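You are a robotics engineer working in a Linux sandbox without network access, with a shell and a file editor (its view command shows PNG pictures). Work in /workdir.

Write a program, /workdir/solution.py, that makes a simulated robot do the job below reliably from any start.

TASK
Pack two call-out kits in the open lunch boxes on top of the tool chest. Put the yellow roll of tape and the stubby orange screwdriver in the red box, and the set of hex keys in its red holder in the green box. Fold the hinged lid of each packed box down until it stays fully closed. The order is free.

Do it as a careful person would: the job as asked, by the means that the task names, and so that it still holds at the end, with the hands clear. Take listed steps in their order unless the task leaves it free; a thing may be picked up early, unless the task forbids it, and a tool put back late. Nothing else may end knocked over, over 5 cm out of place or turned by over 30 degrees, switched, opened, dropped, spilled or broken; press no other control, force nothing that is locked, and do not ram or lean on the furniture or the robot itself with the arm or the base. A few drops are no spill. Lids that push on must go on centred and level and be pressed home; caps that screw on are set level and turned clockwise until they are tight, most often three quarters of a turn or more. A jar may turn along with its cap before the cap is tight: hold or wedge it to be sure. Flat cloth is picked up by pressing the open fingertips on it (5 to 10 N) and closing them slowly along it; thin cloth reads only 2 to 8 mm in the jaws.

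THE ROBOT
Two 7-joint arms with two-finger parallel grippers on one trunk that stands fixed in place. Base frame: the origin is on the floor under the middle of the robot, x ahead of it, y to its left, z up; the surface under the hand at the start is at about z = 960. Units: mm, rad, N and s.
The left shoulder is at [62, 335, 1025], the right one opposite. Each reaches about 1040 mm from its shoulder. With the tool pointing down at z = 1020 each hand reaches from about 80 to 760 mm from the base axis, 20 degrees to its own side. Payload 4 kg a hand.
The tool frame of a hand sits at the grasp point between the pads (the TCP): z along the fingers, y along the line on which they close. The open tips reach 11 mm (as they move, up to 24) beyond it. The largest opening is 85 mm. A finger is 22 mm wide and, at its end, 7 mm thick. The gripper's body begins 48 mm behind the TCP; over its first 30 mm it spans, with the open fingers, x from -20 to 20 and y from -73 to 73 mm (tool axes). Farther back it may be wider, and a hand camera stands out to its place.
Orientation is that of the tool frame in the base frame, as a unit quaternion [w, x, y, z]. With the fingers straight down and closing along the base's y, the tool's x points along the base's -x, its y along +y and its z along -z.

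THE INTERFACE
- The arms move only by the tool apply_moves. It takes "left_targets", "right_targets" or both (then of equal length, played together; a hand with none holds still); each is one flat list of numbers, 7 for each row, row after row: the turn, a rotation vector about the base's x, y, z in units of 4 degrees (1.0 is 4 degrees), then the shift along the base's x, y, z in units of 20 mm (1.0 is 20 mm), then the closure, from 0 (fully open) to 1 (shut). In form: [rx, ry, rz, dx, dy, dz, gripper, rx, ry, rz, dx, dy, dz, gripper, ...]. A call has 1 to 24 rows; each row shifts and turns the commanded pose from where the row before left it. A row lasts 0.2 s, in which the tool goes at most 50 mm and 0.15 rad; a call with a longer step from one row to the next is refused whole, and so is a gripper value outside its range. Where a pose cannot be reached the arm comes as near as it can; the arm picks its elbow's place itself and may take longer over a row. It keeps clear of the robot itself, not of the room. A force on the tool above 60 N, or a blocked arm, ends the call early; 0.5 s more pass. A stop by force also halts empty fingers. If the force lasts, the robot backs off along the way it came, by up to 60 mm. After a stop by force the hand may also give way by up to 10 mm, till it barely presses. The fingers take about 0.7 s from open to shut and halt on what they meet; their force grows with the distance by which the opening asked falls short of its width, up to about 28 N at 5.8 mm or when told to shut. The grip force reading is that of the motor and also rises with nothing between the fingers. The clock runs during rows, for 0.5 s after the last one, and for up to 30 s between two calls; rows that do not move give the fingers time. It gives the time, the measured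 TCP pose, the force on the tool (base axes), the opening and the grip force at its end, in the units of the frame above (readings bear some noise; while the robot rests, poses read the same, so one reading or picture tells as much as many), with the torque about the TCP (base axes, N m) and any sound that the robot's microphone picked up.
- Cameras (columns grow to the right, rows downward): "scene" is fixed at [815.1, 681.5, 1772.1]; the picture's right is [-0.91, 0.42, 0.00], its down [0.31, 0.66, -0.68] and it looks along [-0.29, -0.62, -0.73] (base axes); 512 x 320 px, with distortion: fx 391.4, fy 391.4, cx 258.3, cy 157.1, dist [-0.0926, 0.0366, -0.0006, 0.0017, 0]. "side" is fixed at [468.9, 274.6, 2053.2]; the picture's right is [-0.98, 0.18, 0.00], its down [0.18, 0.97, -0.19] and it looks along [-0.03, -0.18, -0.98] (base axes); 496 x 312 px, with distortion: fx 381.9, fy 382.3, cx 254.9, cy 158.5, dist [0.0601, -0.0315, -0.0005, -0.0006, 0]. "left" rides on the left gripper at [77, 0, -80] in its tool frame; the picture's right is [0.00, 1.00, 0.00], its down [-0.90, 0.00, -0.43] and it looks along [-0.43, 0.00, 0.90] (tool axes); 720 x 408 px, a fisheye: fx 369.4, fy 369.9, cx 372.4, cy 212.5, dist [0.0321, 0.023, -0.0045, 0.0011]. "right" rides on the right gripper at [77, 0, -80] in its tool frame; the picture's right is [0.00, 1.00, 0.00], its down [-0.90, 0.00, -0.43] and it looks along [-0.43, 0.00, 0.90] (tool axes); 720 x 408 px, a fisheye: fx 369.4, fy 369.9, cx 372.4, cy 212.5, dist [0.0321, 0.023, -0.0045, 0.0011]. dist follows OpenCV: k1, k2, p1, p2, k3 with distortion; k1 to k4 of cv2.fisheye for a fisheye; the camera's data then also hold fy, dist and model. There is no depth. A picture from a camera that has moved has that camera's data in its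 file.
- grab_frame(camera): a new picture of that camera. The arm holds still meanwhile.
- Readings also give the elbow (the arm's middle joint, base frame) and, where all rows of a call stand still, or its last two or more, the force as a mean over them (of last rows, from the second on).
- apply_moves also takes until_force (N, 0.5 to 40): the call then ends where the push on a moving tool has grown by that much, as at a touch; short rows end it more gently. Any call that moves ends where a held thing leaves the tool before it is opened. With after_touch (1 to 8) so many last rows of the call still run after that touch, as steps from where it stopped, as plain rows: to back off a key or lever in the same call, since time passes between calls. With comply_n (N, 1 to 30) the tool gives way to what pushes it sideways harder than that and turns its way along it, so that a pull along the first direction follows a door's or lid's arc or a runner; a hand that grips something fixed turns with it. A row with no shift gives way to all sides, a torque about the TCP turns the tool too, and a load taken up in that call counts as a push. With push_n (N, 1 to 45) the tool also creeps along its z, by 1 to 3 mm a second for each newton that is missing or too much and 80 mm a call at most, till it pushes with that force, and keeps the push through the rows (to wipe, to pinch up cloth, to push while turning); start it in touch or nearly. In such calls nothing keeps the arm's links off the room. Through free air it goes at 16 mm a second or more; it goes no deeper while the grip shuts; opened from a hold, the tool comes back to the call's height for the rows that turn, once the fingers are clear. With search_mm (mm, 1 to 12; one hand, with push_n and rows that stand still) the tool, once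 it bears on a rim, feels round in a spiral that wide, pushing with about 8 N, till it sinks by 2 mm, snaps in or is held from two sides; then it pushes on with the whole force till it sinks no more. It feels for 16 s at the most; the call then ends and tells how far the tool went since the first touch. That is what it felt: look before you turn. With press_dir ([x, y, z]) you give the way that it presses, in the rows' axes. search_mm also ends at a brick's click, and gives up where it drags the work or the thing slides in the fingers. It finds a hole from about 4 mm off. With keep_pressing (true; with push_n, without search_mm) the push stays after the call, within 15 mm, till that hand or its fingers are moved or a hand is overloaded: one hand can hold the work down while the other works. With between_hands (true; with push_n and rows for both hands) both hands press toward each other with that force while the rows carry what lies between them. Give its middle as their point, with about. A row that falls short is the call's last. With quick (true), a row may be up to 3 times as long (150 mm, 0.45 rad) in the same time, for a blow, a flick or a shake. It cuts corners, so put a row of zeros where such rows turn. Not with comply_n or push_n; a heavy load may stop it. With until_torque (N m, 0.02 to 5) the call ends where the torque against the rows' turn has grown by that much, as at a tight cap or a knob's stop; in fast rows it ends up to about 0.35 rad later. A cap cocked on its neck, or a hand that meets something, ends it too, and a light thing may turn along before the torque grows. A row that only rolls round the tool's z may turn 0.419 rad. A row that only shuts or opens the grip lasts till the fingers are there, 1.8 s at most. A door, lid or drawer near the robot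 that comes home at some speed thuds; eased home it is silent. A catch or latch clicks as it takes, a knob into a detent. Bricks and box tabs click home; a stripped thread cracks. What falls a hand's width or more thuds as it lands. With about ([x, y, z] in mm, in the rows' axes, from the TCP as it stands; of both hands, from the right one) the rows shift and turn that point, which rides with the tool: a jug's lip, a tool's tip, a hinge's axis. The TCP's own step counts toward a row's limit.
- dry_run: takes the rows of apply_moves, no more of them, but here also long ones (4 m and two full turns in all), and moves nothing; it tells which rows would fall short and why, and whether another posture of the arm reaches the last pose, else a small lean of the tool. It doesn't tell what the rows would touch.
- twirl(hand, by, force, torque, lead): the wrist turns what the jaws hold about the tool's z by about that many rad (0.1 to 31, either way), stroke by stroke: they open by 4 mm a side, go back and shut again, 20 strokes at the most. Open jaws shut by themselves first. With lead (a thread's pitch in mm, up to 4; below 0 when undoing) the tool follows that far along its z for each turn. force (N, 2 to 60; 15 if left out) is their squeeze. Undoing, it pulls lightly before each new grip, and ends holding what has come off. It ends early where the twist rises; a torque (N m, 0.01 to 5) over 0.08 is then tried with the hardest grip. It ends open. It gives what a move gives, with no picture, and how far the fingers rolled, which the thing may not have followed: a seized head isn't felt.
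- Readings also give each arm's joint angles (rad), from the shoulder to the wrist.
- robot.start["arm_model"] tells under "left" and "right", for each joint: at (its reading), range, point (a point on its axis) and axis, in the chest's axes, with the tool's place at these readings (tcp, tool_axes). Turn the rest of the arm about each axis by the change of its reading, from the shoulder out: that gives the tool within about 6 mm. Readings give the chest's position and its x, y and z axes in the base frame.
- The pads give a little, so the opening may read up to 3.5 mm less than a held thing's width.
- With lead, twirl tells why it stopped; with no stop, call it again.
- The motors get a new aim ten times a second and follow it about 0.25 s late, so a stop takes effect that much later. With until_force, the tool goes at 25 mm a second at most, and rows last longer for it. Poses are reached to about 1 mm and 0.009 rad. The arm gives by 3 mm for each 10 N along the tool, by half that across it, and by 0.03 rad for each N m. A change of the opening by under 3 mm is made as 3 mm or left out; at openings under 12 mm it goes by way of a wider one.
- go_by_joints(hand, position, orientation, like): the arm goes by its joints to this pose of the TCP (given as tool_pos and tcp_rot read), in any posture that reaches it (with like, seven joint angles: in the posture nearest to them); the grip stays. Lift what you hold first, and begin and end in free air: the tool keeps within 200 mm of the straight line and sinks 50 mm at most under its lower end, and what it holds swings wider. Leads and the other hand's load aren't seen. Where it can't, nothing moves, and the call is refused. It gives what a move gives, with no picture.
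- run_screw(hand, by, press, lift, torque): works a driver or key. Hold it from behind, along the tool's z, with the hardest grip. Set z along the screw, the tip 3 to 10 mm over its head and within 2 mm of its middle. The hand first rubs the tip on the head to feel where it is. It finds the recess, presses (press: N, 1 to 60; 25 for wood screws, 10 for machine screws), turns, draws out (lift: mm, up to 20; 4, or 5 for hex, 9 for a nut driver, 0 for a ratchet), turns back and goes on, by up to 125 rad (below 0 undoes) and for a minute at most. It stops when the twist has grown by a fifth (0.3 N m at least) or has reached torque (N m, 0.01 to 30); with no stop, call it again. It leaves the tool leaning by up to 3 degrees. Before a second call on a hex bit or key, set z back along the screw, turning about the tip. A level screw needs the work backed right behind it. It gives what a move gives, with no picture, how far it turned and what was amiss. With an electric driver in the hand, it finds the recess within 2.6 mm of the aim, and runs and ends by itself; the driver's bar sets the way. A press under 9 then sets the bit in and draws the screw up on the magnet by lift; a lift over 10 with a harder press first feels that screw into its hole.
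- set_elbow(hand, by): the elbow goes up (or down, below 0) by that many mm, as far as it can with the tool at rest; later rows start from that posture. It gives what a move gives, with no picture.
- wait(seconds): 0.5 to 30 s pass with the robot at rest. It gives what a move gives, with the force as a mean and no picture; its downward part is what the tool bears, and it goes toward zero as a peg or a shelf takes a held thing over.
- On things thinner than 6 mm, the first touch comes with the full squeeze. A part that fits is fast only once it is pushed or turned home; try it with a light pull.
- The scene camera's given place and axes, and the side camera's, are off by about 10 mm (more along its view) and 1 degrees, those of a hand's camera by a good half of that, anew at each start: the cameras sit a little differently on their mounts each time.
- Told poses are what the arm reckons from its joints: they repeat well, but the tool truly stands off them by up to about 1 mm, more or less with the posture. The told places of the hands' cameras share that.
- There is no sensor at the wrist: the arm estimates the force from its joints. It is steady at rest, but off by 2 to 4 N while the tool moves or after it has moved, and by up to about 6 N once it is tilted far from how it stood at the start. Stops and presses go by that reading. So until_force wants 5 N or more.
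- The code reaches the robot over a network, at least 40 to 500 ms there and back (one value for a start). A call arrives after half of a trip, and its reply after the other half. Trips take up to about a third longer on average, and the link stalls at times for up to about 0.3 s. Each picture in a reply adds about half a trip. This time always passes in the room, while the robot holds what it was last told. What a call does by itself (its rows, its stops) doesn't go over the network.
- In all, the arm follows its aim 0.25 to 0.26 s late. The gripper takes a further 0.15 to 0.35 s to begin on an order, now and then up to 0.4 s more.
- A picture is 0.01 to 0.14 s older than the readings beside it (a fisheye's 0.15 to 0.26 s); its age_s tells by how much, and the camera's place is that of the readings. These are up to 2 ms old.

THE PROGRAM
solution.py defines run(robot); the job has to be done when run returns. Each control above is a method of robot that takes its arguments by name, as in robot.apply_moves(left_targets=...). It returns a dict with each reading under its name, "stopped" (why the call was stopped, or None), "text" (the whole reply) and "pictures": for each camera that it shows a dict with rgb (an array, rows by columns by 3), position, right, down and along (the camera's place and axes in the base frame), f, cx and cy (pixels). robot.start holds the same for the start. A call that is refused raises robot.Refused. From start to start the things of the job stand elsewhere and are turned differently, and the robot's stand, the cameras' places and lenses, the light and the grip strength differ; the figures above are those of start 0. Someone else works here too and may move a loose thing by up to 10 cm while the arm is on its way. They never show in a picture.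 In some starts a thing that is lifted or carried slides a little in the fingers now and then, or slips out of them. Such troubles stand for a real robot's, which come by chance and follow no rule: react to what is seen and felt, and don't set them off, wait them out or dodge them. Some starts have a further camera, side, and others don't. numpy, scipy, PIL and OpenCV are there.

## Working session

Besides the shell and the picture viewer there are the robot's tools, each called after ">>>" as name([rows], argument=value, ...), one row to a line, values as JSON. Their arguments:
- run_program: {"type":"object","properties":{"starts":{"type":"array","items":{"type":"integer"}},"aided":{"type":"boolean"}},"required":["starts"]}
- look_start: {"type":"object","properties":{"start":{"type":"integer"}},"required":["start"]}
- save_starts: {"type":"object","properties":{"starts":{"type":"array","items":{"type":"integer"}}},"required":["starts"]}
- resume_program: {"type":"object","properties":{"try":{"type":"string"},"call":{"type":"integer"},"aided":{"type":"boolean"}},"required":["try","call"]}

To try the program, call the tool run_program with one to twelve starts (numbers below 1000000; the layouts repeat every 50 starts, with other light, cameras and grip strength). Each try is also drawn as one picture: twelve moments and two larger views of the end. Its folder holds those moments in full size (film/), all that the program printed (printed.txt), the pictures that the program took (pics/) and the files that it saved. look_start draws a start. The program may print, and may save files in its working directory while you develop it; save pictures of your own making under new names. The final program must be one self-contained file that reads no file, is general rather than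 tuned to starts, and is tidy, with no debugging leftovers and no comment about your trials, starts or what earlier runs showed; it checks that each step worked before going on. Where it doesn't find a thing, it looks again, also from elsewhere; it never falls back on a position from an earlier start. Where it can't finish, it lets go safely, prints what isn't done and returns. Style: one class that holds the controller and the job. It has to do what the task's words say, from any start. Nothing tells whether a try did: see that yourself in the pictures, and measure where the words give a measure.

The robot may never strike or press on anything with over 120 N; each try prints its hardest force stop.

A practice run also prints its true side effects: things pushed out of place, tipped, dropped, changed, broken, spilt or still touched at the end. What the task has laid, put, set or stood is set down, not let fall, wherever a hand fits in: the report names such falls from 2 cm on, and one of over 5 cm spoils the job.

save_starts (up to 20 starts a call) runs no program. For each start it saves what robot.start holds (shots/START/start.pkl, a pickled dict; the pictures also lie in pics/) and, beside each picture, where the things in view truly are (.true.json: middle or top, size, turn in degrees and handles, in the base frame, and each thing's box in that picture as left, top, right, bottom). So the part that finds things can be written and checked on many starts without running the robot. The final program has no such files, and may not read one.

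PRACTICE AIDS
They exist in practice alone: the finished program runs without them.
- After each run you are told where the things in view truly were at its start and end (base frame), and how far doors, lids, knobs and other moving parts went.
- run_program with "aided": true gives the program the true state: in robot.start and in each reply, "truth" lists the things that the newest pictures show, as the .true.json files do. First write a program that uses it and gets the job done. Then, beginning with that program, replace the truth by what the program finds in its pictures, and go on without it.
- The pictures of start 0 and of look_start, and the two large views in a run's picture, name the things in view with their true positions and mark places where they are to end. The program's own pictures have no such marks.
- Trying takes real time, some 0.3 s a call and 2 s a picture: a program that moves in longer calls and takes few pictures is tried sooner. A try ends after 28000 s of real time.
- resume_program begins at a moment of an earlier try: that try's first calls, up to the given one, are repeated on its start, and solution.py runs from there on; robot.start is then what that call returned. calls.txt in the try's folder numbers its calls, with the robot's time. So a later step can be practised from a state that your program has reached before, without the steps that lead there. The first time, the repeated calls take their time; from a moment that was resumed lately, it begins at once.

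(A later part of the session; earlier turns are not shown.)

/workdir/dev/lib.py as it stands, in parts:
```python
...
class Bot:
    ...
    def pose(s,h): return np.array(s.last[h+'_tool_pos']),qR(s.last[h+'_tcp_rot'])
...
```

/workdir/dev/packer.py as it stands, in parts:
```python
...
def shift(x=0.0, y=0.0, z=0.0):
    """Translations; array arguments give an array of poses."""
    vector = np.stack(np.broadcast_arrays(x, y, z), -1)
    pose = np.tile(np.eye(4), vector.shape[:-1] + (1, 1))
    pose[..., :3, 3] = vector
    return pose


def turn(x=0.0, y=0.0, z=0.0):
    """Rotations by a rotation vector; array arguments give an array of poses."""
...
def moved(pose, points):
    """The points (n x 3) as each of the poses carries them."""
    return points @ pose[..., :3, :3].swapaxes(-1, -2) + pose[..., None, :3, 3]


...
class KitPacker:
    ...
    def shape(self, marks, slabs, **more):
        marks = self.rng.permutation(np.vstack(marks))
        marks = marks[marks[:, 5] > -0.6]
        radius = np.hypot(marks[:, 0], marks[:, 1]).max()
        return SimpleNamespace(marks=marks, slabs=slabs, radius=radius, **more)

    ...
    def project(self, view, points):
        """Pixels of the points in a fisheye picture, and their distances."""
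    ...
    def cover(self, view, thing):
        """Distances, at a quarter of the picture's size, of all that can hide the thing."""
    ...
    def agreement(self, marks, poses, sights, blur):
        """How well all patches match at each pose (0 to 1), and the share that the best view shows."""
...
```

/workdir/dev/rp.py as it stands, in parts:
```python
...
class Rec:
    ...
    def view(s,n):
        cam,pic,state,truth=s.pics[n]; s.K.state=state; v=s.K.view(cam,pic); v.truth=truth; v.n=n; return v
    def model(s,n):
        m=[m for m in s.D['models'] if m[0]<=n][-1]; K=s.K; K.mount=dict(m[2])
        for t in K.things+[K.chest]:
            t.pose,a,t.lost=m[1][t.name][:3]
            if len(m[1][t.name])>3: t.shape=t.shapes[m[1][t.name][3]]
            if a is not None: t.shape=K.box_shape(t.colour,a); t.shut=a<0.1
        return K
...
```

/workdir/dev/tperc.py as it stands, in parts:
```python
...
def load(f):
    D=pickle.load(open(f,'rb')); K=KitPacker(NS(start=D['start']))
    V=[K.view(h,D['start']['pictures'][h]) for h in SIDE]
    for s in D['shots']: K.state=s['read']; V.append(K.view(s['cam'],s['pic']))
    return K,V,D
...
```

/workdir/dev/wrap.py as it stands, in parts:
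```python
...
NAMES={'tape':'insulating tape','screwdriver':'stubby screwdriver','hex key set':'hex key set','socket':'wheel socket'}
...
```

```bash
cd /workdir/dev; python3 summ.py 021 | grep -v first | cut -c1-200; for r in 021_start208 021_start209 021_start213 021_start225; do echo $r; grep -E "search|picking|SETB|pushing|gripped|touched" ../runs/$r/log.txt | tail -n +7 | cut -c1-130; done
```

```text
        34    75s STAGE drop hex key set 16.74 [ 600.1 -189.1 1040.6]
        39    81s LANDED hex key set [ 567. -190.  995.] yaw -169.00 tilt 25 local [-155.8  -45.5   35. ]
       112   223s STAGE drop tape -21.21 [ 599.8  326.3 1047.4]
       117   228s LANDED tape [603. 326. 993.] yaw -173.00 tilt 48 local [ 79.  -16.3  33. ]
       261   509s STAGE drop screwdriver 20.07 [ 551.7  315.4 1046.4]
       266   515s LANDED screwdriver [451. 336. 974.] yaw -57.00 tilt 78 local [223.3  36.3  14. ]
        34    88s STAGE drop hex key set 15.19 [ 671.6  -96.  1031.4]
        39    94s LANDED hex key set [694. -46. 974.] yaw 176.00 tilt 0 local [153.4 -38.7  14. ]
        98   218s STAGE drop screwdriver -0.32 [ 725.3  153.3 1037.5]
       103   225s LANDED screwdriver [717. 208. 973.] yaw -155.00 tilt 154 local [-53.9 -14.3  13. ]
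       116   251s STAGE drop tape 18.95 [ 662.   146.8 1043. ]
       121   258s LANDED tape [674. 147. 991.] yaw 12.00 tilt 67 local [-89.9 -80.1  31. ]
       126   268s SETBACK RuntimeError('the tape is not where it was')
       154   316s  pushing tape left 10.83 [-85.5  84.2   0. ] [10.   0.4 87.7]
        35    84s STAGE drop hex key set 4.33 [ 487.8  -63.4 1032.7]
        40    90s LANDED hex key set [461.   1. 974.] yaw 24.00 tilt 180 local [ 111.3 -131.6   14. ]
        99   200s STAGE drop tape -14.13 [ 627.1  272.  1030.7]
       104   206s LANDED tape [687. 254. 973.] yaw -34.00 tilt 180 local [ 4.2  8.  13. ]
       140   268s STAGE drop screwdriver 7.18 [ 600.4  255.2 1029. ]
       145   274s LANDED screwdriver [587. 263. 997.] yaw 171.00 tilt 45 local [  10.3 -103.    37. ]
       146   274s    !! apply_moves stopped: stopped in row 3 (left hand): the held thing left the tool; the commanded pose is now the  []
       146   276s SETBACK RuntimeError('the left hand did not get where it was sent')
        35    88s STAGE drop hex key set 8.37 [ 506.  -273.9 1059.2]
        40    94s LANDED hex key set [ 488. -263.  997.] yaw 13.00 tilt 27 local [-148.3    3.8   37. ]
        50   114s SETBACK RuntimeError('the tape is not where it was')
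        67   145s STAGE drop tape 10.37 [ 610.7  139.5 1031.7]
        72   152s LANDED tape [538. 174. 969.] yaw 154.00 tilt 180 local [-193.6   -9.3    9. ]
       109   225s STAGE drop screwdriver 1.30 [ 665.2   45.5 1029.3]
       114   231s LANDED screwdriver [731. -15. 969.] yaw -9.00 tilt 166 local [ 60.9 -97.6   9. ]
       120   245s SETBACK RuntimeError('the hex key set is not where it was')
       190   378s  pushing hex key set right 6.73 [-15.  119.1   0. ] [ 8.1 20.9 24.6]
021_start208
 21    43s  picking hex key set right 0 0.21 0.40 10.00 0.00 0.00 68 [ 0.  0. 70.]
 32    71s  gripped hex key set 36.00
 36    80s SETBACK RuntimeError('staged drop of hex key set')
 39    81s    search hex key set 0.76 0.39 [ 564.5 -184.9  960. ] [0]
 58   115s    search hex key set 0.40 0.98 [ 565.9 -199.2  960. ] [0]
 98   189s    search hex key set 0.54 0.96 [ 568.8 -190.5  960. ] [0]
 98   189s  picking tape left -1 0.40 0.82 10.00 0.00 0.00 85.00 [ 0.  0. 70.]
110   215s  gripped tape 60.70
114   227s SETBACK RuntimeError('staged drop of tape')
117   228s    search tape 0 0 None [0]
137   265s    search tape 0 0 None [0]
137   265s    search hex key set 0.43 0.98 [ 565.5 -198.4  960. ] [0]
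157   303s    search tape 0.55 0.70 [573.9 343.4 960. ] [0]
157   303s    search hex key set 0.42 0.98 [ 564.  -198.3  960. ] [0]
197   376s    search tape 0.48 0.73 [579.6 299.4 963. ] [0]
197   376s    search hex key set 0.55 0.96 [ 567.8 -190.4  960. ] [0]
197   376s  picking hex key set left 0 3.30 0.78 44.00 0.00 0.00 68 [-48.1  -7.4  50.4]
204   397s    search tape 0 0 None [0]
208   402s    search tape 0 0 None [0]
210   407s  gripped hex key set 35.60
215   414s    search tape 0.41 0.81 [ 667.8 -151.3  963. ] [0]
218   422s  touched 0.56
223   428s    search tape 0 0 None [0]
230   443s    search tape 0.66 0.99 [616. 316. 963.] [0]
245   475s  picking screwdriver left -1 0.48 1.80 20.00 0.00 -21.00 68 [-23.1  -6.3  65.8]
258   499s  gripped screwdriver 35.60
263   514s SETBACK RuntimeError('staged drop of screwdriver')
266   515s    search screwdriver 0.45 0.89 [ 829.5 -258.8  960. ] [0]
286   552s    search screwdriver 0.91 1.00 [448.2 332.6 960. ] [0]
286   552s  picking tape left 1 3.99 1.44 -10.00 0.00 0.00 80 [  6.1 -10.5  68.9]
298   573s  gripped tape 62.00
306   589s  touched 0.44
311   594s  picking screwdriver left 0 3.25 0.59 -20.00 -9.00 -21.00 68 [  3.2 -25.9  65. ]
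323   614s  gripped screwdriver 31.70
332   635s  touched 0.95
021_start209
 21    49s  picking hex key set right 0 0.69 0.69 28.00 0.00 0.00 68 [ 0.  0. 70.]
 32    81s  gripped hex key set 36.00
 36    93s SETBACK RuntimeError('staged drop of hex key set')
 39    94s    search hex key set 0.89 0.53 [690.2 -45.5 960. ] [0]
 39    94s  picking hex key set right 0 1.26 0.69 28.00 0.00 0.00 68 [-32.7   3.4  61.8]
 50   118s  gripped hex key set 36.00
 58   134s  touched 1.81
 84   188s  picking screwdriver left -1 1.02 0.68 28.00 0.00 -29.00 68 [-30.9  11.2  61.8]
 96   213s  gripped screwdriver 35.60
100   224s SETBACK RuntimeError('staged drop of screwdriver')
103   225s    search screwdriver 0.84 0.83 [714.5 206.7 963. ] [0]
103   225s  picking tape left 1 0.69 1.72 28.00 0.00 0.00 85.00 [ 0.  0. 70.]
114   246s  gripped tape 61.10
118   256s SETBACK RuntimeError('staged drop of tape')
121   258s    search tape 0.62 0.66 [663.5 132.6 960. ] [0]
121   258s  picking tape left 1 3.04 1.71 28.00 0.00 0.00 85.00 [-16.2 -28.6  61.8]
126   268s SETBACK RuntimeError('the tape is not where it was')
130   271s  picking screwdriver left -1 4.31 0.71 20.00 0.00 -29.00 68 [ 0.  0. 70.]
141   292s  gripped screwdriver 36.00
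149   310s  touched 0.81
154   316s  pushing tape left 10.83 [-85.5  84.2   0. ] [10.   0.4 87.7]
167   352s    search tape 0.56 1.00 [589.5 254.  960. ] [0]
186   389s    search tape 0.53 1.00 [580.2 235.9 960. ] [0]
226   472s    search tape 0.54 1.00 [580.1 241.4 960. ] [0]
021_start213
 21    44s  picking hex key set right 0 0.13 0.26 0.00 0.00 0.00 68 [ 0.  0. 70.]
 33    78s  gripped hex key set 36.00
 37    88s SETBACK RuntimeError('staged drop of hex key set')
 40    90s    search hex key set 0.94 1.00 [460.4   0.3 960. ] [1]
 40    90s  picking hex key set right 0 0.45 0.25 -10.00 0.00 0.00 68 [ 0.  0. 70.]
 51   110s  gripped hex key set 36.00
 59   124s  touched 1.14
 85   171s  picking tape left -1 0.72 0.70 20.00 0.00 0.00 85.00 [ 0.  0. 70.]
 97   194s  gripped tape 62.00
101   204s SETBACK RuntimeError('staged drop of tape')
104   206s    search tape 0.94 1.00 [687.2 253.7 963. ] [0]
104   206s  picking tape left 1 0.76 0.75 20.00 0.00 0.00 85.00 [-11.7  -3.2  68.9]
115   224s  gripped tape 60.80
122   238s  touched 0.10
127   244s  picking screwdriver left 0 0.18 0.60 10.00 0.00 -25.00 68 [ 0.  0. 70.]
138   261s  gripped screwdriver 35.60
142   273s SETBACK RuntimeError('staged drop of screwdriver')
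145   274s    search screwdriver 0.28 0.81 [ 771.1 -208.2  960. ] [0]
146   276s SETBACK RuntimeError('the left hand did not get where it was sent')
149   277s    search screwdriver 0.45 0.59 [596.6 270.8 960. ] [0]
189   349s    search screwdriver 0.38 0.80 [614.1 281.9 960. ] [0]
021_start225
 21    47s  picking hex key set right 0 1.17 0.14 10.00 9.00 0.00 68 [ 0.  0. 70.]
 33    83s  gripped hex key set 37.50
 37    93s SETBACK RuntimeError('staged drop of hex key set')
 40    94s    search hex key set 0.87 0.72 [ 472.3 -269.   960. ] [0]
 40    94s  picking tape left -1 0.38 1.31 10.00 0.00 0.00 85.00 [ 0.  0. 70.]
 50   114s    search tape 0.99 1.00 [491.  200.6 960. ] [0]
 50   114s SETBACK RuntimeError('the tape is not where it was')
 54   118s  picking tape left -1 0.38 1.32 10.00 0.00 0.00 85.00 [ 0.  0. 70.]
 65   141s  gripped tape 61.70
 69   150s SETBACK RuntimeError('staged drop of tape')
 72   152s    search tape 0.95 0.57 [536.6 172.7 960. ] [0]
 72   152s  picking tape left -1 0.38 1.31 10.00 0.00 0.00 85.00 [ 0.  0. 70.]
 83   176s  gripped tape 61.70
 91   192s  touched 1.14
 96   197s  picking screwdriver left 0 0.37 1.20 20.00 0.00 -25.00 68 [-10.6  -5.9  68.9]
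107   219s  gripped screwdriver 35.60
111   230s SETBACK RuntimeError('staged drop of screwdriver')
114   231s    search screwdriver 0.88 1.00 [732.3 -15.3 960. ] [0]
114   231s  picking hex key set right 0 1.75 0.21 10.00 0.00 0.00 68 [-11.9  -2.3  68.9]
120   245s SETBACK RuntimeError('the hex key set is not where it was')
124   248s  picking screwdriver left 0 5.62 1.34 28.00 -9.00 -29.00 44 [-33.7  -6.   61. ]
136   272s  gripped screwdriver 36.30
144   286s  touched 1.84
161   317s    search socket 0.43 0.79 [ 825.7 -232.7  960. ] []
181   356s    search socket 0.90 1.00 [ 728.7 -104.   960. ] []
190   378s  pushing hex key set right 6.73 [-15.  119.1   0. ] [ 8.1 20.9 24.6]
204   414s    search hex key set 0.83 0.84 [ 448.6 -198.1  960. ] [0]
204   414s  picking hex key set right 0 0.32 0.21 0.00 0.00 0.00 68 [ 0.  0. 70.]
216   438s  gripped hex key set 36.00
224   454s  touched 0.90
```

```bash
cd /workdir/dev; awk '$1>=228 && $1<=312' ../runs/021_start208/log.txt | grep -v -E "track (red|green|socket|hex|screw)|route" | cut -c1-170; python3 - <<'E'
import pickle
D=pickle.load(open('/workdir/runs/021_start208/rec.pkl','rb'))
last=None
for n,cam,pic,png,state,truth in D['store']:
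    for t in truth or []:
        if t['name']=='insulating tape':
            k=(tuple(t['centre']),t.get('tilt'))
            if k!=last: print(n,state['t'],k)
            last=k
E
```

```text
230   443s    search tape 0.66 0.99 [616. 316. 963.] [0]
230   443s    err red b[-0.4  1.3 -0.1] green[ 0.4 -0.2 -0.1] tape[ 13. -10.   0.] screw[-1.1  2.1 -1.8] hex k[ 0.9  1.4 -0.1] socke[0.9 2.  0. ]
231   447s      mv right [ 686.3   14.4 1123.1] off [-0.3  0.1 -1.4] F [ 1.1 -1.6  2.9] gap 0.00 q [0.8 0.8 0.1 0.8 0.6 1.3 0.1] dq 0.09
232   447s    !! apply_moves stopped: None ['heard: click']
232   453s      mv right [ 686.7 -117.7 1131.8] off [0.2 0.7 0.6] F [ 1.  -2.5  2.9] gap 0.00 q [0.7 0.5 0.1 1.2 0.6 1.  0.1] dq 0.07
233   455s      mv right [ 686.6  -82.7 1144. ] off [ 0.1 -0.1  1. ] F [ 2.8 -3.7  1.8] gap 0.00 q [0.7 0.5 0.1 1.1 0.6 1.1 0.1] dq 0.07
234   457s      mv right [ 686.8  -82.8 1212.2] off [ 0.3 -0.2 -0.8] F [ 1.7 -2.8  2.2] gap 0.00 q [0.7 0.6 0.1 0.8 0.6 1.3 0.3] dq 0.06
237   458s    track tape 0.66 0.99 [615.9 315.6 963. ] False
237   458s    err red b[-0.4  1.6  0. ] green[ 0.8  0.4 -0.3] tape[12.9 -9.9  0. ] screw[-1.1  2.1 -1.8] hex k[ 1.3  2.1 -0.3] socke[0.9 2.  0. ]
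237   458s  pressing green box right 0.97
238   460s      mv right [ 686.9  -83.  1212.5] off [ 0.1  0.  -0.1] F [ 1.6 -2.9  2.5] gap 0.00 q [0.7 0.6 0.1 0.8 0.6 1.3 0.3] dq 0.07
239   463s      mv right [ 699.6 -189.  1140.3] off [0.1 0.1 0.7] F [ 2.1 -1.5  2.3] gap 0.00 q [ 0.2  0.6 -0.   0.8  0.   1.4  0. ] dq 0.01
242   464s    track tape 0.65 0.99 [616. 316. 963.] False
242   464s    err red b[-0.4  1.4 -0.1] green[ 1.   0.9 -0.7] tape[ 13. -10.   0.] screw[-1.1  2.1 -1.8] hex k[ 1.5  2.8 -0.7] socke[0.9 2.  0. ]
243   468s      mv right [ 723.2 -183.2 1073.8] off [ 0.4  0.2 -0. ] F [1.6 0.1 0.1] gap 0.00 q [ 0.2  0.7 -0.   0.9  0.   1.2 -0. ] dq 0.01
244   468s    !! apply_moves stopped: stopped in row 18 (right hand): the force on the tool changed by as much as was asked; the []
244   472s      mv right [ 723.2 -183.3 1061.2] off [ 0.4  0.1 16.4] F [2.9 0.9 0.1] gap 0.00 q [ 0.2  0.7 -0.   0.9  0.   1.2 -0. ] dq 0.01
245   475s      mv right [ 699.4 -188.4 1139.1] off [-0.1  0.7 -0.5] F [ 2.1 -2.1 -0.9] gap 0.00 q [ 0.2  0.6 -0.   0.8  0.   1.4  0. ] dq 0.01
245   475s  pressed 2.38 True 0.13
245   475s  picking screwdriver left -1 0.48 1.80 20.00 0.00 -21.00 68 [-23.1  -6.3  65.8]
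246   478s      mv left [ 529.7  419.9 1309.9] off [0. 0. 0.] F [ 2.1 -4.6 -1.7] gap 68.00 q [-0.7  0.3 -0.   1.  -0.8  1.8  0.8] dq 0.01
247   482s      mv right [ 529.8 -420.4 1310. ] off [-0.2 -0.4  0. ] F [ 2.3 -0.6  0. ] gap 0.00 q [-0.8  0.3 -0.2  0.9 -0.8  1.8  0.8] dq 0.06
248   487s      mv left [ 661.8    7.9 1076.9] off [-0.3  0.1 -0.2] F [ 0.6 -4.2 -1.7] gap 68.00 q [ 0.6  0.8  0.1  0.7  0.1  1.4 -0.8] dq 0.09
249   488s      mv left [ 671.9   17.8 1054.9] off [ 0.3 -0.3 -0.1] F [-0.2 -3.4  0.2] gap 68.00 q [ 0.6  0.8  0.1  0.7  0.2  1.4 -0.8] dq 0.10
252   489s    track tape 0.22 0.00 [616.1 314.3 963. ] False
252   489s    err red b[-0.7 -1.  -0.8] green[-0.5  0.6 -0.3] tape[ 13.1 -11.7   0. ] screw[-1.1 -0.   0.6] hex k[ 0.   2.2 -0.3] socke[0.9 2.  0. ]
253   492s      mv left [ 683.8   19.3 1019.4] off [-0.4 -0.8  0.6] F [ 0.9 -2.9 -0.8] gap 68.00 q [ 0.6  0.8  0.1  0.7  0.2  1.4 -0.9] dq 0.12
256   493s    track tape 0.22 0.00 [617.  315.3 963. ] False
256   493s    err red b[-0.1 -0.4 -1.2] green[-0.7  0.4 -0.2] tape[ 14.  -10.7   0. ] screw[-0.6  0.1  0. ] hex k[-0.2  2.  -0.2] socke[0.9 2.  0. ]
257   496s      mv left [695.   23.2 988.8] off [-0.1  0.3 -0.4] F [ 1.4 -2.6 -0.6] gap 68.00 q [ 0.6  0.9  0.1  0.8  0.2  1.3 -0.9] dq 0.12
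258   499s      mv left [695.   23.5 989. ] off [0.  0.3 0.2] F [ 1.5 -2.5 -0.1] gap 35.60 q [ 0.6  0.9  0.1  0.8  0.2  1.3 -0.9] dq 0.12
258   499s  gripped screwdriver 35.60
259   501s      mv left [ 672.5   17.  1055.5] off [ 0.6 -0.2  0.7] F [ 0.4 -2.5 -3.4] gap 35.60 q [ 0.6  0.8  0.1  0.7  0.2  1.4 -0.8] dq 0.11
260   507s      mv left [ 445.4  312.6 1091.4] off [-0.2 -1.  -1. ] F [-0.1 -3.  -1.9] gap 35.60 q [ 0.2 -0.1 -0.   1.9  0.3  1.  -0.7] dq 0.03
261   509s      mv left [ 566.7  324.  1075. ] off [0.  0.6 0. ] F [-0.5 -2.7 -1.3] gap 35.60 q [ 0.2  0.3  0.1  1.5  0.2  1.2 -0.8] dq 0.03
261   509s STAGE drop screwdriver 20.07 [ 551.7  315.4 1046.4]
262   511s      mv left [ 566.5  324.  1075.1] off [-0.2  0.   0.1] F [-0.6 -2.6 -0.4] gap 47.50 q [ 0.2  0.3  0.1  1.5  0.2  1.2 -0.8] dq 0.03
263   514s      mv left [ 566.5  323.9 1075.2] off [ 0.  -0.1  0.1] F [-0.6 -2.6 -0.5] gap 0.00 q [ 0.2  0.3  0.1  1.5  0.2  1.2 -0.8] dq 0.04
263   514s SETBACK RuntimeError('staged drop of screwdriver')
266   515s    track tape 0.99 1.00 [622.4 318.  963. ] False
266   515s    search screwdriver 0.45 0.89 [ 829.5 -258.8  960. ] [0]
266   515s LANDED screwdriver [451. 336. 974.] yaw -57.00 tilt 78 local [223.3  36.3  14. ]
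266   515s    err red b[-0.9 -0.  -0.6] green[-0.4  1.4 -0.3] tape[-7.2 -2.9  0. ] screwLOST hex k[ 0.1  3.  -0.3] socke[0.9 2.  0. ]
267   521s      mv left [ 574.7  155.  1253.8] off [ 0.3 -0.5 -0.4] F [-0.2 -3.5 -1.3] gap 0.00 q [ 0.3  0.3 -0.2  0.9  0.2  1.5  0.4] dq 0.08
268   523s      mv left [ 589.7   70.  1279.6] off [-0.3  0.  -0.4] F [ 1.2 -4.  -1.8] gap 0.00 q [ 0.3  0.4 -0.3  0.8  0.3  1.5  0.9] dq 0.17
271   528s      mv left [ 540.7  130.6 1339.4] off [ 0.7  0.6 -0.6] F [ 0.8 -3.8 -0.6] gap 0.00 q [ 0.4  0.3 -0.1  0.7  0.2  1.7 -0.3] dq 0.05
274   533s      mv left [ 609.5  310.1 1300.5] off [-0.5  0.1  0.5] F [ 0.2 -4.2 -1.7] gap 0.00 q [-0.   0.3  0.   0.7 -0.2  1.6 -0.7] dq 0.02
277   537s      mv left [ 529.5  420.4 1310.3] off [-0.5  0.4  0.3] F [ 0.3 -4.3 -0.2] gap 0.00 q [-0.8  0.3 -0.1  0.9 -0.8  1.8  0.8] dq 0.05
278   541s      mv right [ 589.9  -68.9 1279.6] off [-0.1  1.1 -0.4] F [ 3.3 -1.8  0. ] gap 0.00 q [ 0.3  0.4 -0.3  0.8  0.3  1.5  0.9] dq 0.18
281   546s      mv right [ 539.2 -130.6 1339.7] off [-0.8 -0.6 -0.3] F [ 3.5 -0.6  1.3] gap 0.00 q [ 0.4  0.3 -0.1  0.7  0.2  1.7 -0.3] dq 0.05
284   551s      mv right [ 609.7 -310.  1299.7] off [-0.3  0.  -0.3] F [ 1.9 -1.5  1.6] gap 0.00 q [-0.   0.3  0.   0.8 -0.2  1.6 -0.7] dq 0.02
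286   552s    track tape 0.92 1.00 [622.6 319.4 963. ] True
286   552s    search screwdriver 0.91 1.00 [448.2 332.6 960. ] [0]
286   552s    err red b[-0.2  0.3 -0. ] green[ 0.   0.7 -0.2] tape[-0.4  1.4  0. ] screw[-2.8 -3.4 -2.8] hex k[ 0.5  2.3 -0.2] socke[0.9 1.  0. ]
286   552s  picking tape left 1 3.99 1.44 -10.00 0.00 0.00 80 [  6.1 -10.5  68.9]
287   556s      mv left [ 529.7  420.1 1310. ] off [0. 0. 0.] F [ 0.1 -3.9 -0.2] gap 79.50 q [-0.8  0.3 -0.1  0.9 -0.8  1.8  0.8] dq 0.04
288   560s      mv right [ 529.8 -420.2 1309.8] off [-0.2 -0.2 -0.2] F [3.6 0.1 0.8] gap 0.00 q [-0.8  0.3 -0.1  0.9 -0.8  1.8  0.8] dq 0.05
289   563s      mv left [ 629.9  306.6 1055.6] off [ 0.1 -0.5  0. ] F [-0.2 -0.8 -1.1] gap 79.50 q [ 0.1  0.8 -0.1  0.7  0.2  1.8  0.9] dq 0.05
292   564s    track tape 0.89 1.00 [621.8 320.3 963. ] True
292   564s    err red b[-0.7 -0.5 -0.9] green[-0.7  1.4 -0.5] tape[-1.2  2.3  0. ] screw[-2.8 -3.4 -2.8] hex k[-0.2  3.2 -0.5] socke[0.9 1.  0. ]
293   567s      mv left [ 626.1  313.8 1017.8] off [ 0.5 -0.   0.1] F [-0.2 -0.6  0.2] gap 79.50 q [ 0.1  0.7 -0.1  0.9  0.2  1.6  0.9] dq 0.05
296   568s    track tape 0.87 1.00 [621.  320.7 963. ] True
296   568s    err red b[-0.9 -0.1 -0.8] green[-0.7  1.4 -0.5] tape[-2.   2.7  0. ] screw[-2.8 -3.4 -2.8] hex k[-0.2  3.2 -0.5] socke[0.9 1.  0. ]
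297   571s      mv left [621.9 319.2 987. ] off [-0.1  0.3  0.3] F [ 0.8 -1.2 -0.3] gap 79.50 q [ 0.1  0.7 -0.1  1.   0.2  1.5  0.9] dq 0.06
298   573s      mv left [622.  319.2 986.9] off [ 0.1  0.  -0.1] F [ 0.9 -0.9 -0.6] gap 62.00 q [ 0.1  0.7 -0.1  1.   0.2  1.5  0.9] dq 0.06
298   573s  gripped tape 62.00
299   575s      mv left [ 627.7  308.8 1054.8] off [-0.4  0.1 -1. ] F [ 0.9  0.8 -1.9] gap 62.00 q [ 0.1  0.8 -0.1  0.7  0.2  1.8  0.9] dq 0.06
299   575s  putting tape 1 1.44 [ 0.  0. 70.]
300   580s      mv left [ 626.4  289.8 1056.7] off [ 0.5 -0.3  0. ] F [ 1.3 -0.2 -0.6] gap 62.00 q [ 0.1  0.8  0.1  0.6 -0.1  1.9 -0.4] dq 0.08
303   581s    held [2.5 0.7 0.4] {'size': [62.0, 62.0, 19.0], 'yaw': -97.0, 'tilt': 0}
303   581s    err red b[-0.7 -0.4 -0.3] green[-0.8  1.1 -0.5] tape[-2.5 -0.7  0. ] screw[-2.8 -3.4 -2.8] hex k[-0.3  2.9 -0.5] socke[0.9 1.  0. ]
304   585s      mv left [624.4 290.  995.6] off [-0.6  0.6 -1.1] F [2.  0.  0.3] gap 62.00 q [ 0.1  0.8  0.1  0.8 -0.1  1.7 -0.4] dq 0.07
305   585s    !! apply_moves stopped: stopped in row 10 (left hand): the force on the tool changed by as much as was asked; the  []
305   588s      mv left [625.7 289.3 986.9] off [ 0.7 -0.1  6.2] F [ 0.3 -0.8  0.3] gap 62.00 q [ 0.1  0.8  0.1  0.9 -0.1  1.6 -0.4] dq 0.07
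305   588s    load at [623.9 288.4 963.2] gap 62.00
306   589s  touched 0.44
307   591s      mv left [625.8 289.2 987.1] off [0. 0. 0.] F [ 0.4 -1.2 -0.2] gap 71.90 q [ 0.1  0.8  0.1  0.8 -0.1  1.7 -0.4] dq 0.08
308   593s      mv left [ 624.5  289.3 1055.8] off [-0.5 -0.1 -0.9] F [ 1.9  0.  -1.7] gap 71.90 q [ 0.1  0.8  0.1  0.6 -0.2  1.9 -0.4] dq 0.08
311   594s    track tape 0.93 1.00 [624.8 288.3 963. ] True
311   594s    err red b[-0.5 -0.7 -0.6] green[-0.8  1.2 -0.6] tape[-1.2 -0.7  0. ] screw[-2.8 -3.4 -2.8] hex k[-0.3  3.  -0.6] socke[0.9 1.  0. ]
311   594s  picking screwdriver left 0 3.25 0.59 -20.00 -9.00 -21.00 68 [  3.2 -25.9  65. ]
312   597s      mv left [ 624.4  289.  1056. ] off [ 0.  -0.1  0.1] F [ 2.   0.  -2.2] gap 68.00 q [ 0.1  0.8  0.1  0.6 -0.2  1.9 -0.4] dq 0.08
5 16.0 ((444.0, 97.0, 969.0), 0)
116 228.5 ((603.0, 326.0, 993.0), 48)
265 514.6 ((623.0, 318.0, 973.0), 0)
302 580.8 ((627.0, 290.0, 1043.0), 0)
310 593.9 ((626.0, 289.0, 973.0), 0)
```

```bash
cd /workdir/dev; cat > prop.py <<'E'
from rp import *
CASES=[('021_start208','hex key set',58),('021_start208','tape',137),('021_start209','tape',129),('021_start209','tape',186),('021_start213','screwdriver',189),('021_start225','hex key set',49)]
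def truth(R,name,n):
    T=[t for k in R.pics if k<=n for t in R.pics[k][3] or [] if t['name']==NAMES[name]]; return T[-1]
if __name__=='__main__':
    ims=[]
    for run,name,n in CASES:
        R=Rec(run); K=R.model(n); T=truth(R,name,n); print(run,name,T['centre'],T['yaw'],T.get('tilt'))
        ns=[k for k in R.pics if k<=n][-6:]; row=[]
        for k in ns:
            v=R.view(k); (p,),(d,)=K.project(v,np.array([T['centre']])); r=int(90*370/d)
            im=cv2.copyMakeBorder(v.picture['rgb'][...,::-1],900,900,900,900,0); x,y=np.clip(p,-500,1100).astype(int)+900
            row.append(cv2.resize(im[y-r:y+r,x-r:x+r],(230,230),interpolation=cv2.INTER_CUBIC))
        ims.append(np.hstack(row))
    cv2.imwrite('/tmp/a.png',np.vstack(ims))
E
OMP_NUM_THREADS=1 python3 prop.py
```

```text
021_start208 hex key set [567.0, -190.0, 995.0] -169.0 25
021_start208 tape [603.0, 326.0, 993.0] -173.0 48
021_start209 tape [674.0, 147.0, 991.0] 12.0 67
021_start209 tape [599.0, 243.0, 990.0] -70.0 90
021_start213 screwdriver [583.0, 264.0, 996.0] 171.0 42
021_start225 hex key set [488.0, -263.0, 997.0] 13.0 27
```

View /tmp/a.png

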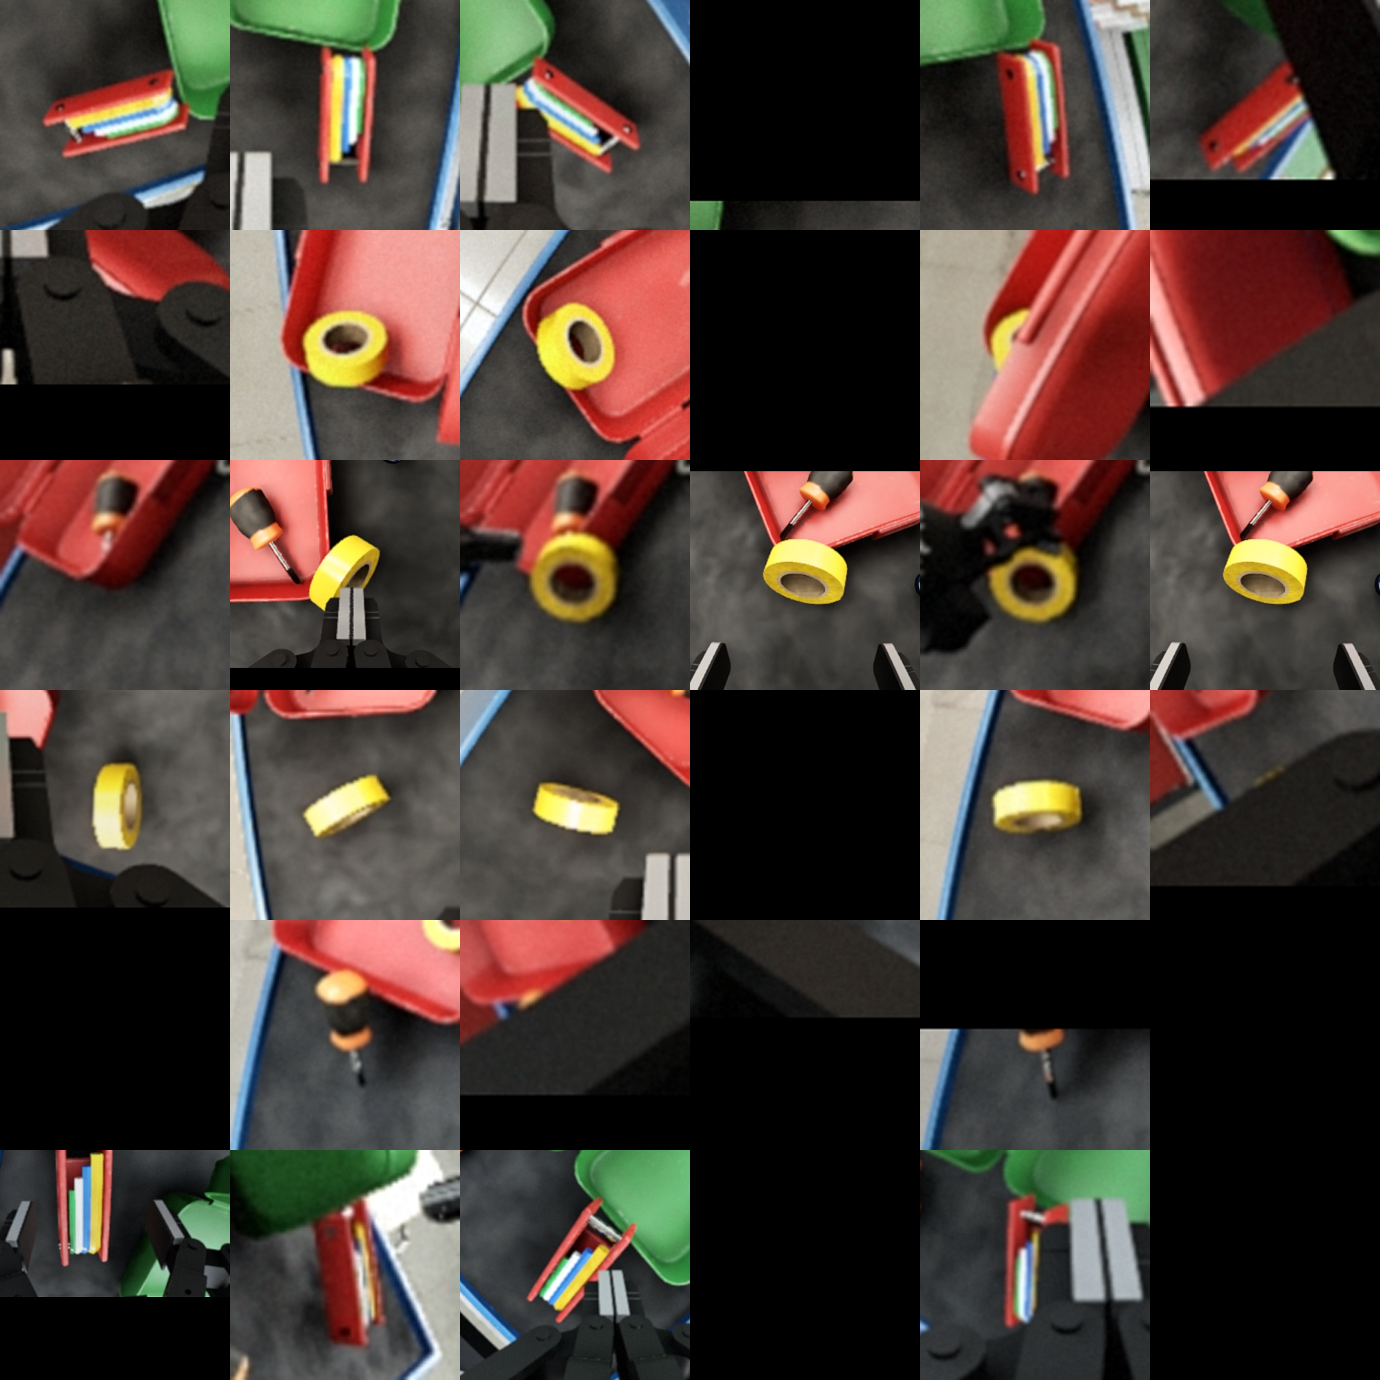

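```bash
cd /workdir/dev; OMP_NUM_THREADS=1 python3 - <<'E'
from rp import *
R=Rec('016'); ims=[]
for n in (25,29,44):
    K=R.model(n+1); v=R.view(n); it=K.items[2]; T=[t for t in v.truth if t['name']=='hex key set'][0]
    yaw=np.arctan2(it.pose[1,0],it.pose[0,0]); P=shift(*T['centre'][:2],it.pose[2,3])@turn(z=yaw)
    im=cv2.resize(v.picture['rgb'][...,::-1],None,fx=2,fy=2); m=it.shape.marks
    px,_=K.project(v,moved(P,m[:,:3]))
    for p,k in zip(px,m): cv2.circle(im,tuple((p*2).astype(int)),3,(255,255,0) if k[7] else (255,0,255),-1)
    c=(px.mean(0)*2).astype(int); im=cv2.copyMakeBorder(im,300,300,300,300,0); ims.append(im[c[1]:c[1]+600,c[0]:c[0]+600])
    s=[(v,K.cover(v,it))]
    print(n,v.hand,np.round(100*K.agreement(m[:150],P@shift(np.arange(-12,13,3)),s,'fine')[0]))
cv2.imwrite('/tmp/a.png',np.hstack(ims))
E
```

```text
25 left [49. 50. 51. 53. 55. 56. 57. 57. 57.]
29 left [45. 43. 47. 49. 51. 52. 54. 54. 54.]
44 left [29. 29. 29. 29. 26. 27. 27. 26. 22.]
```

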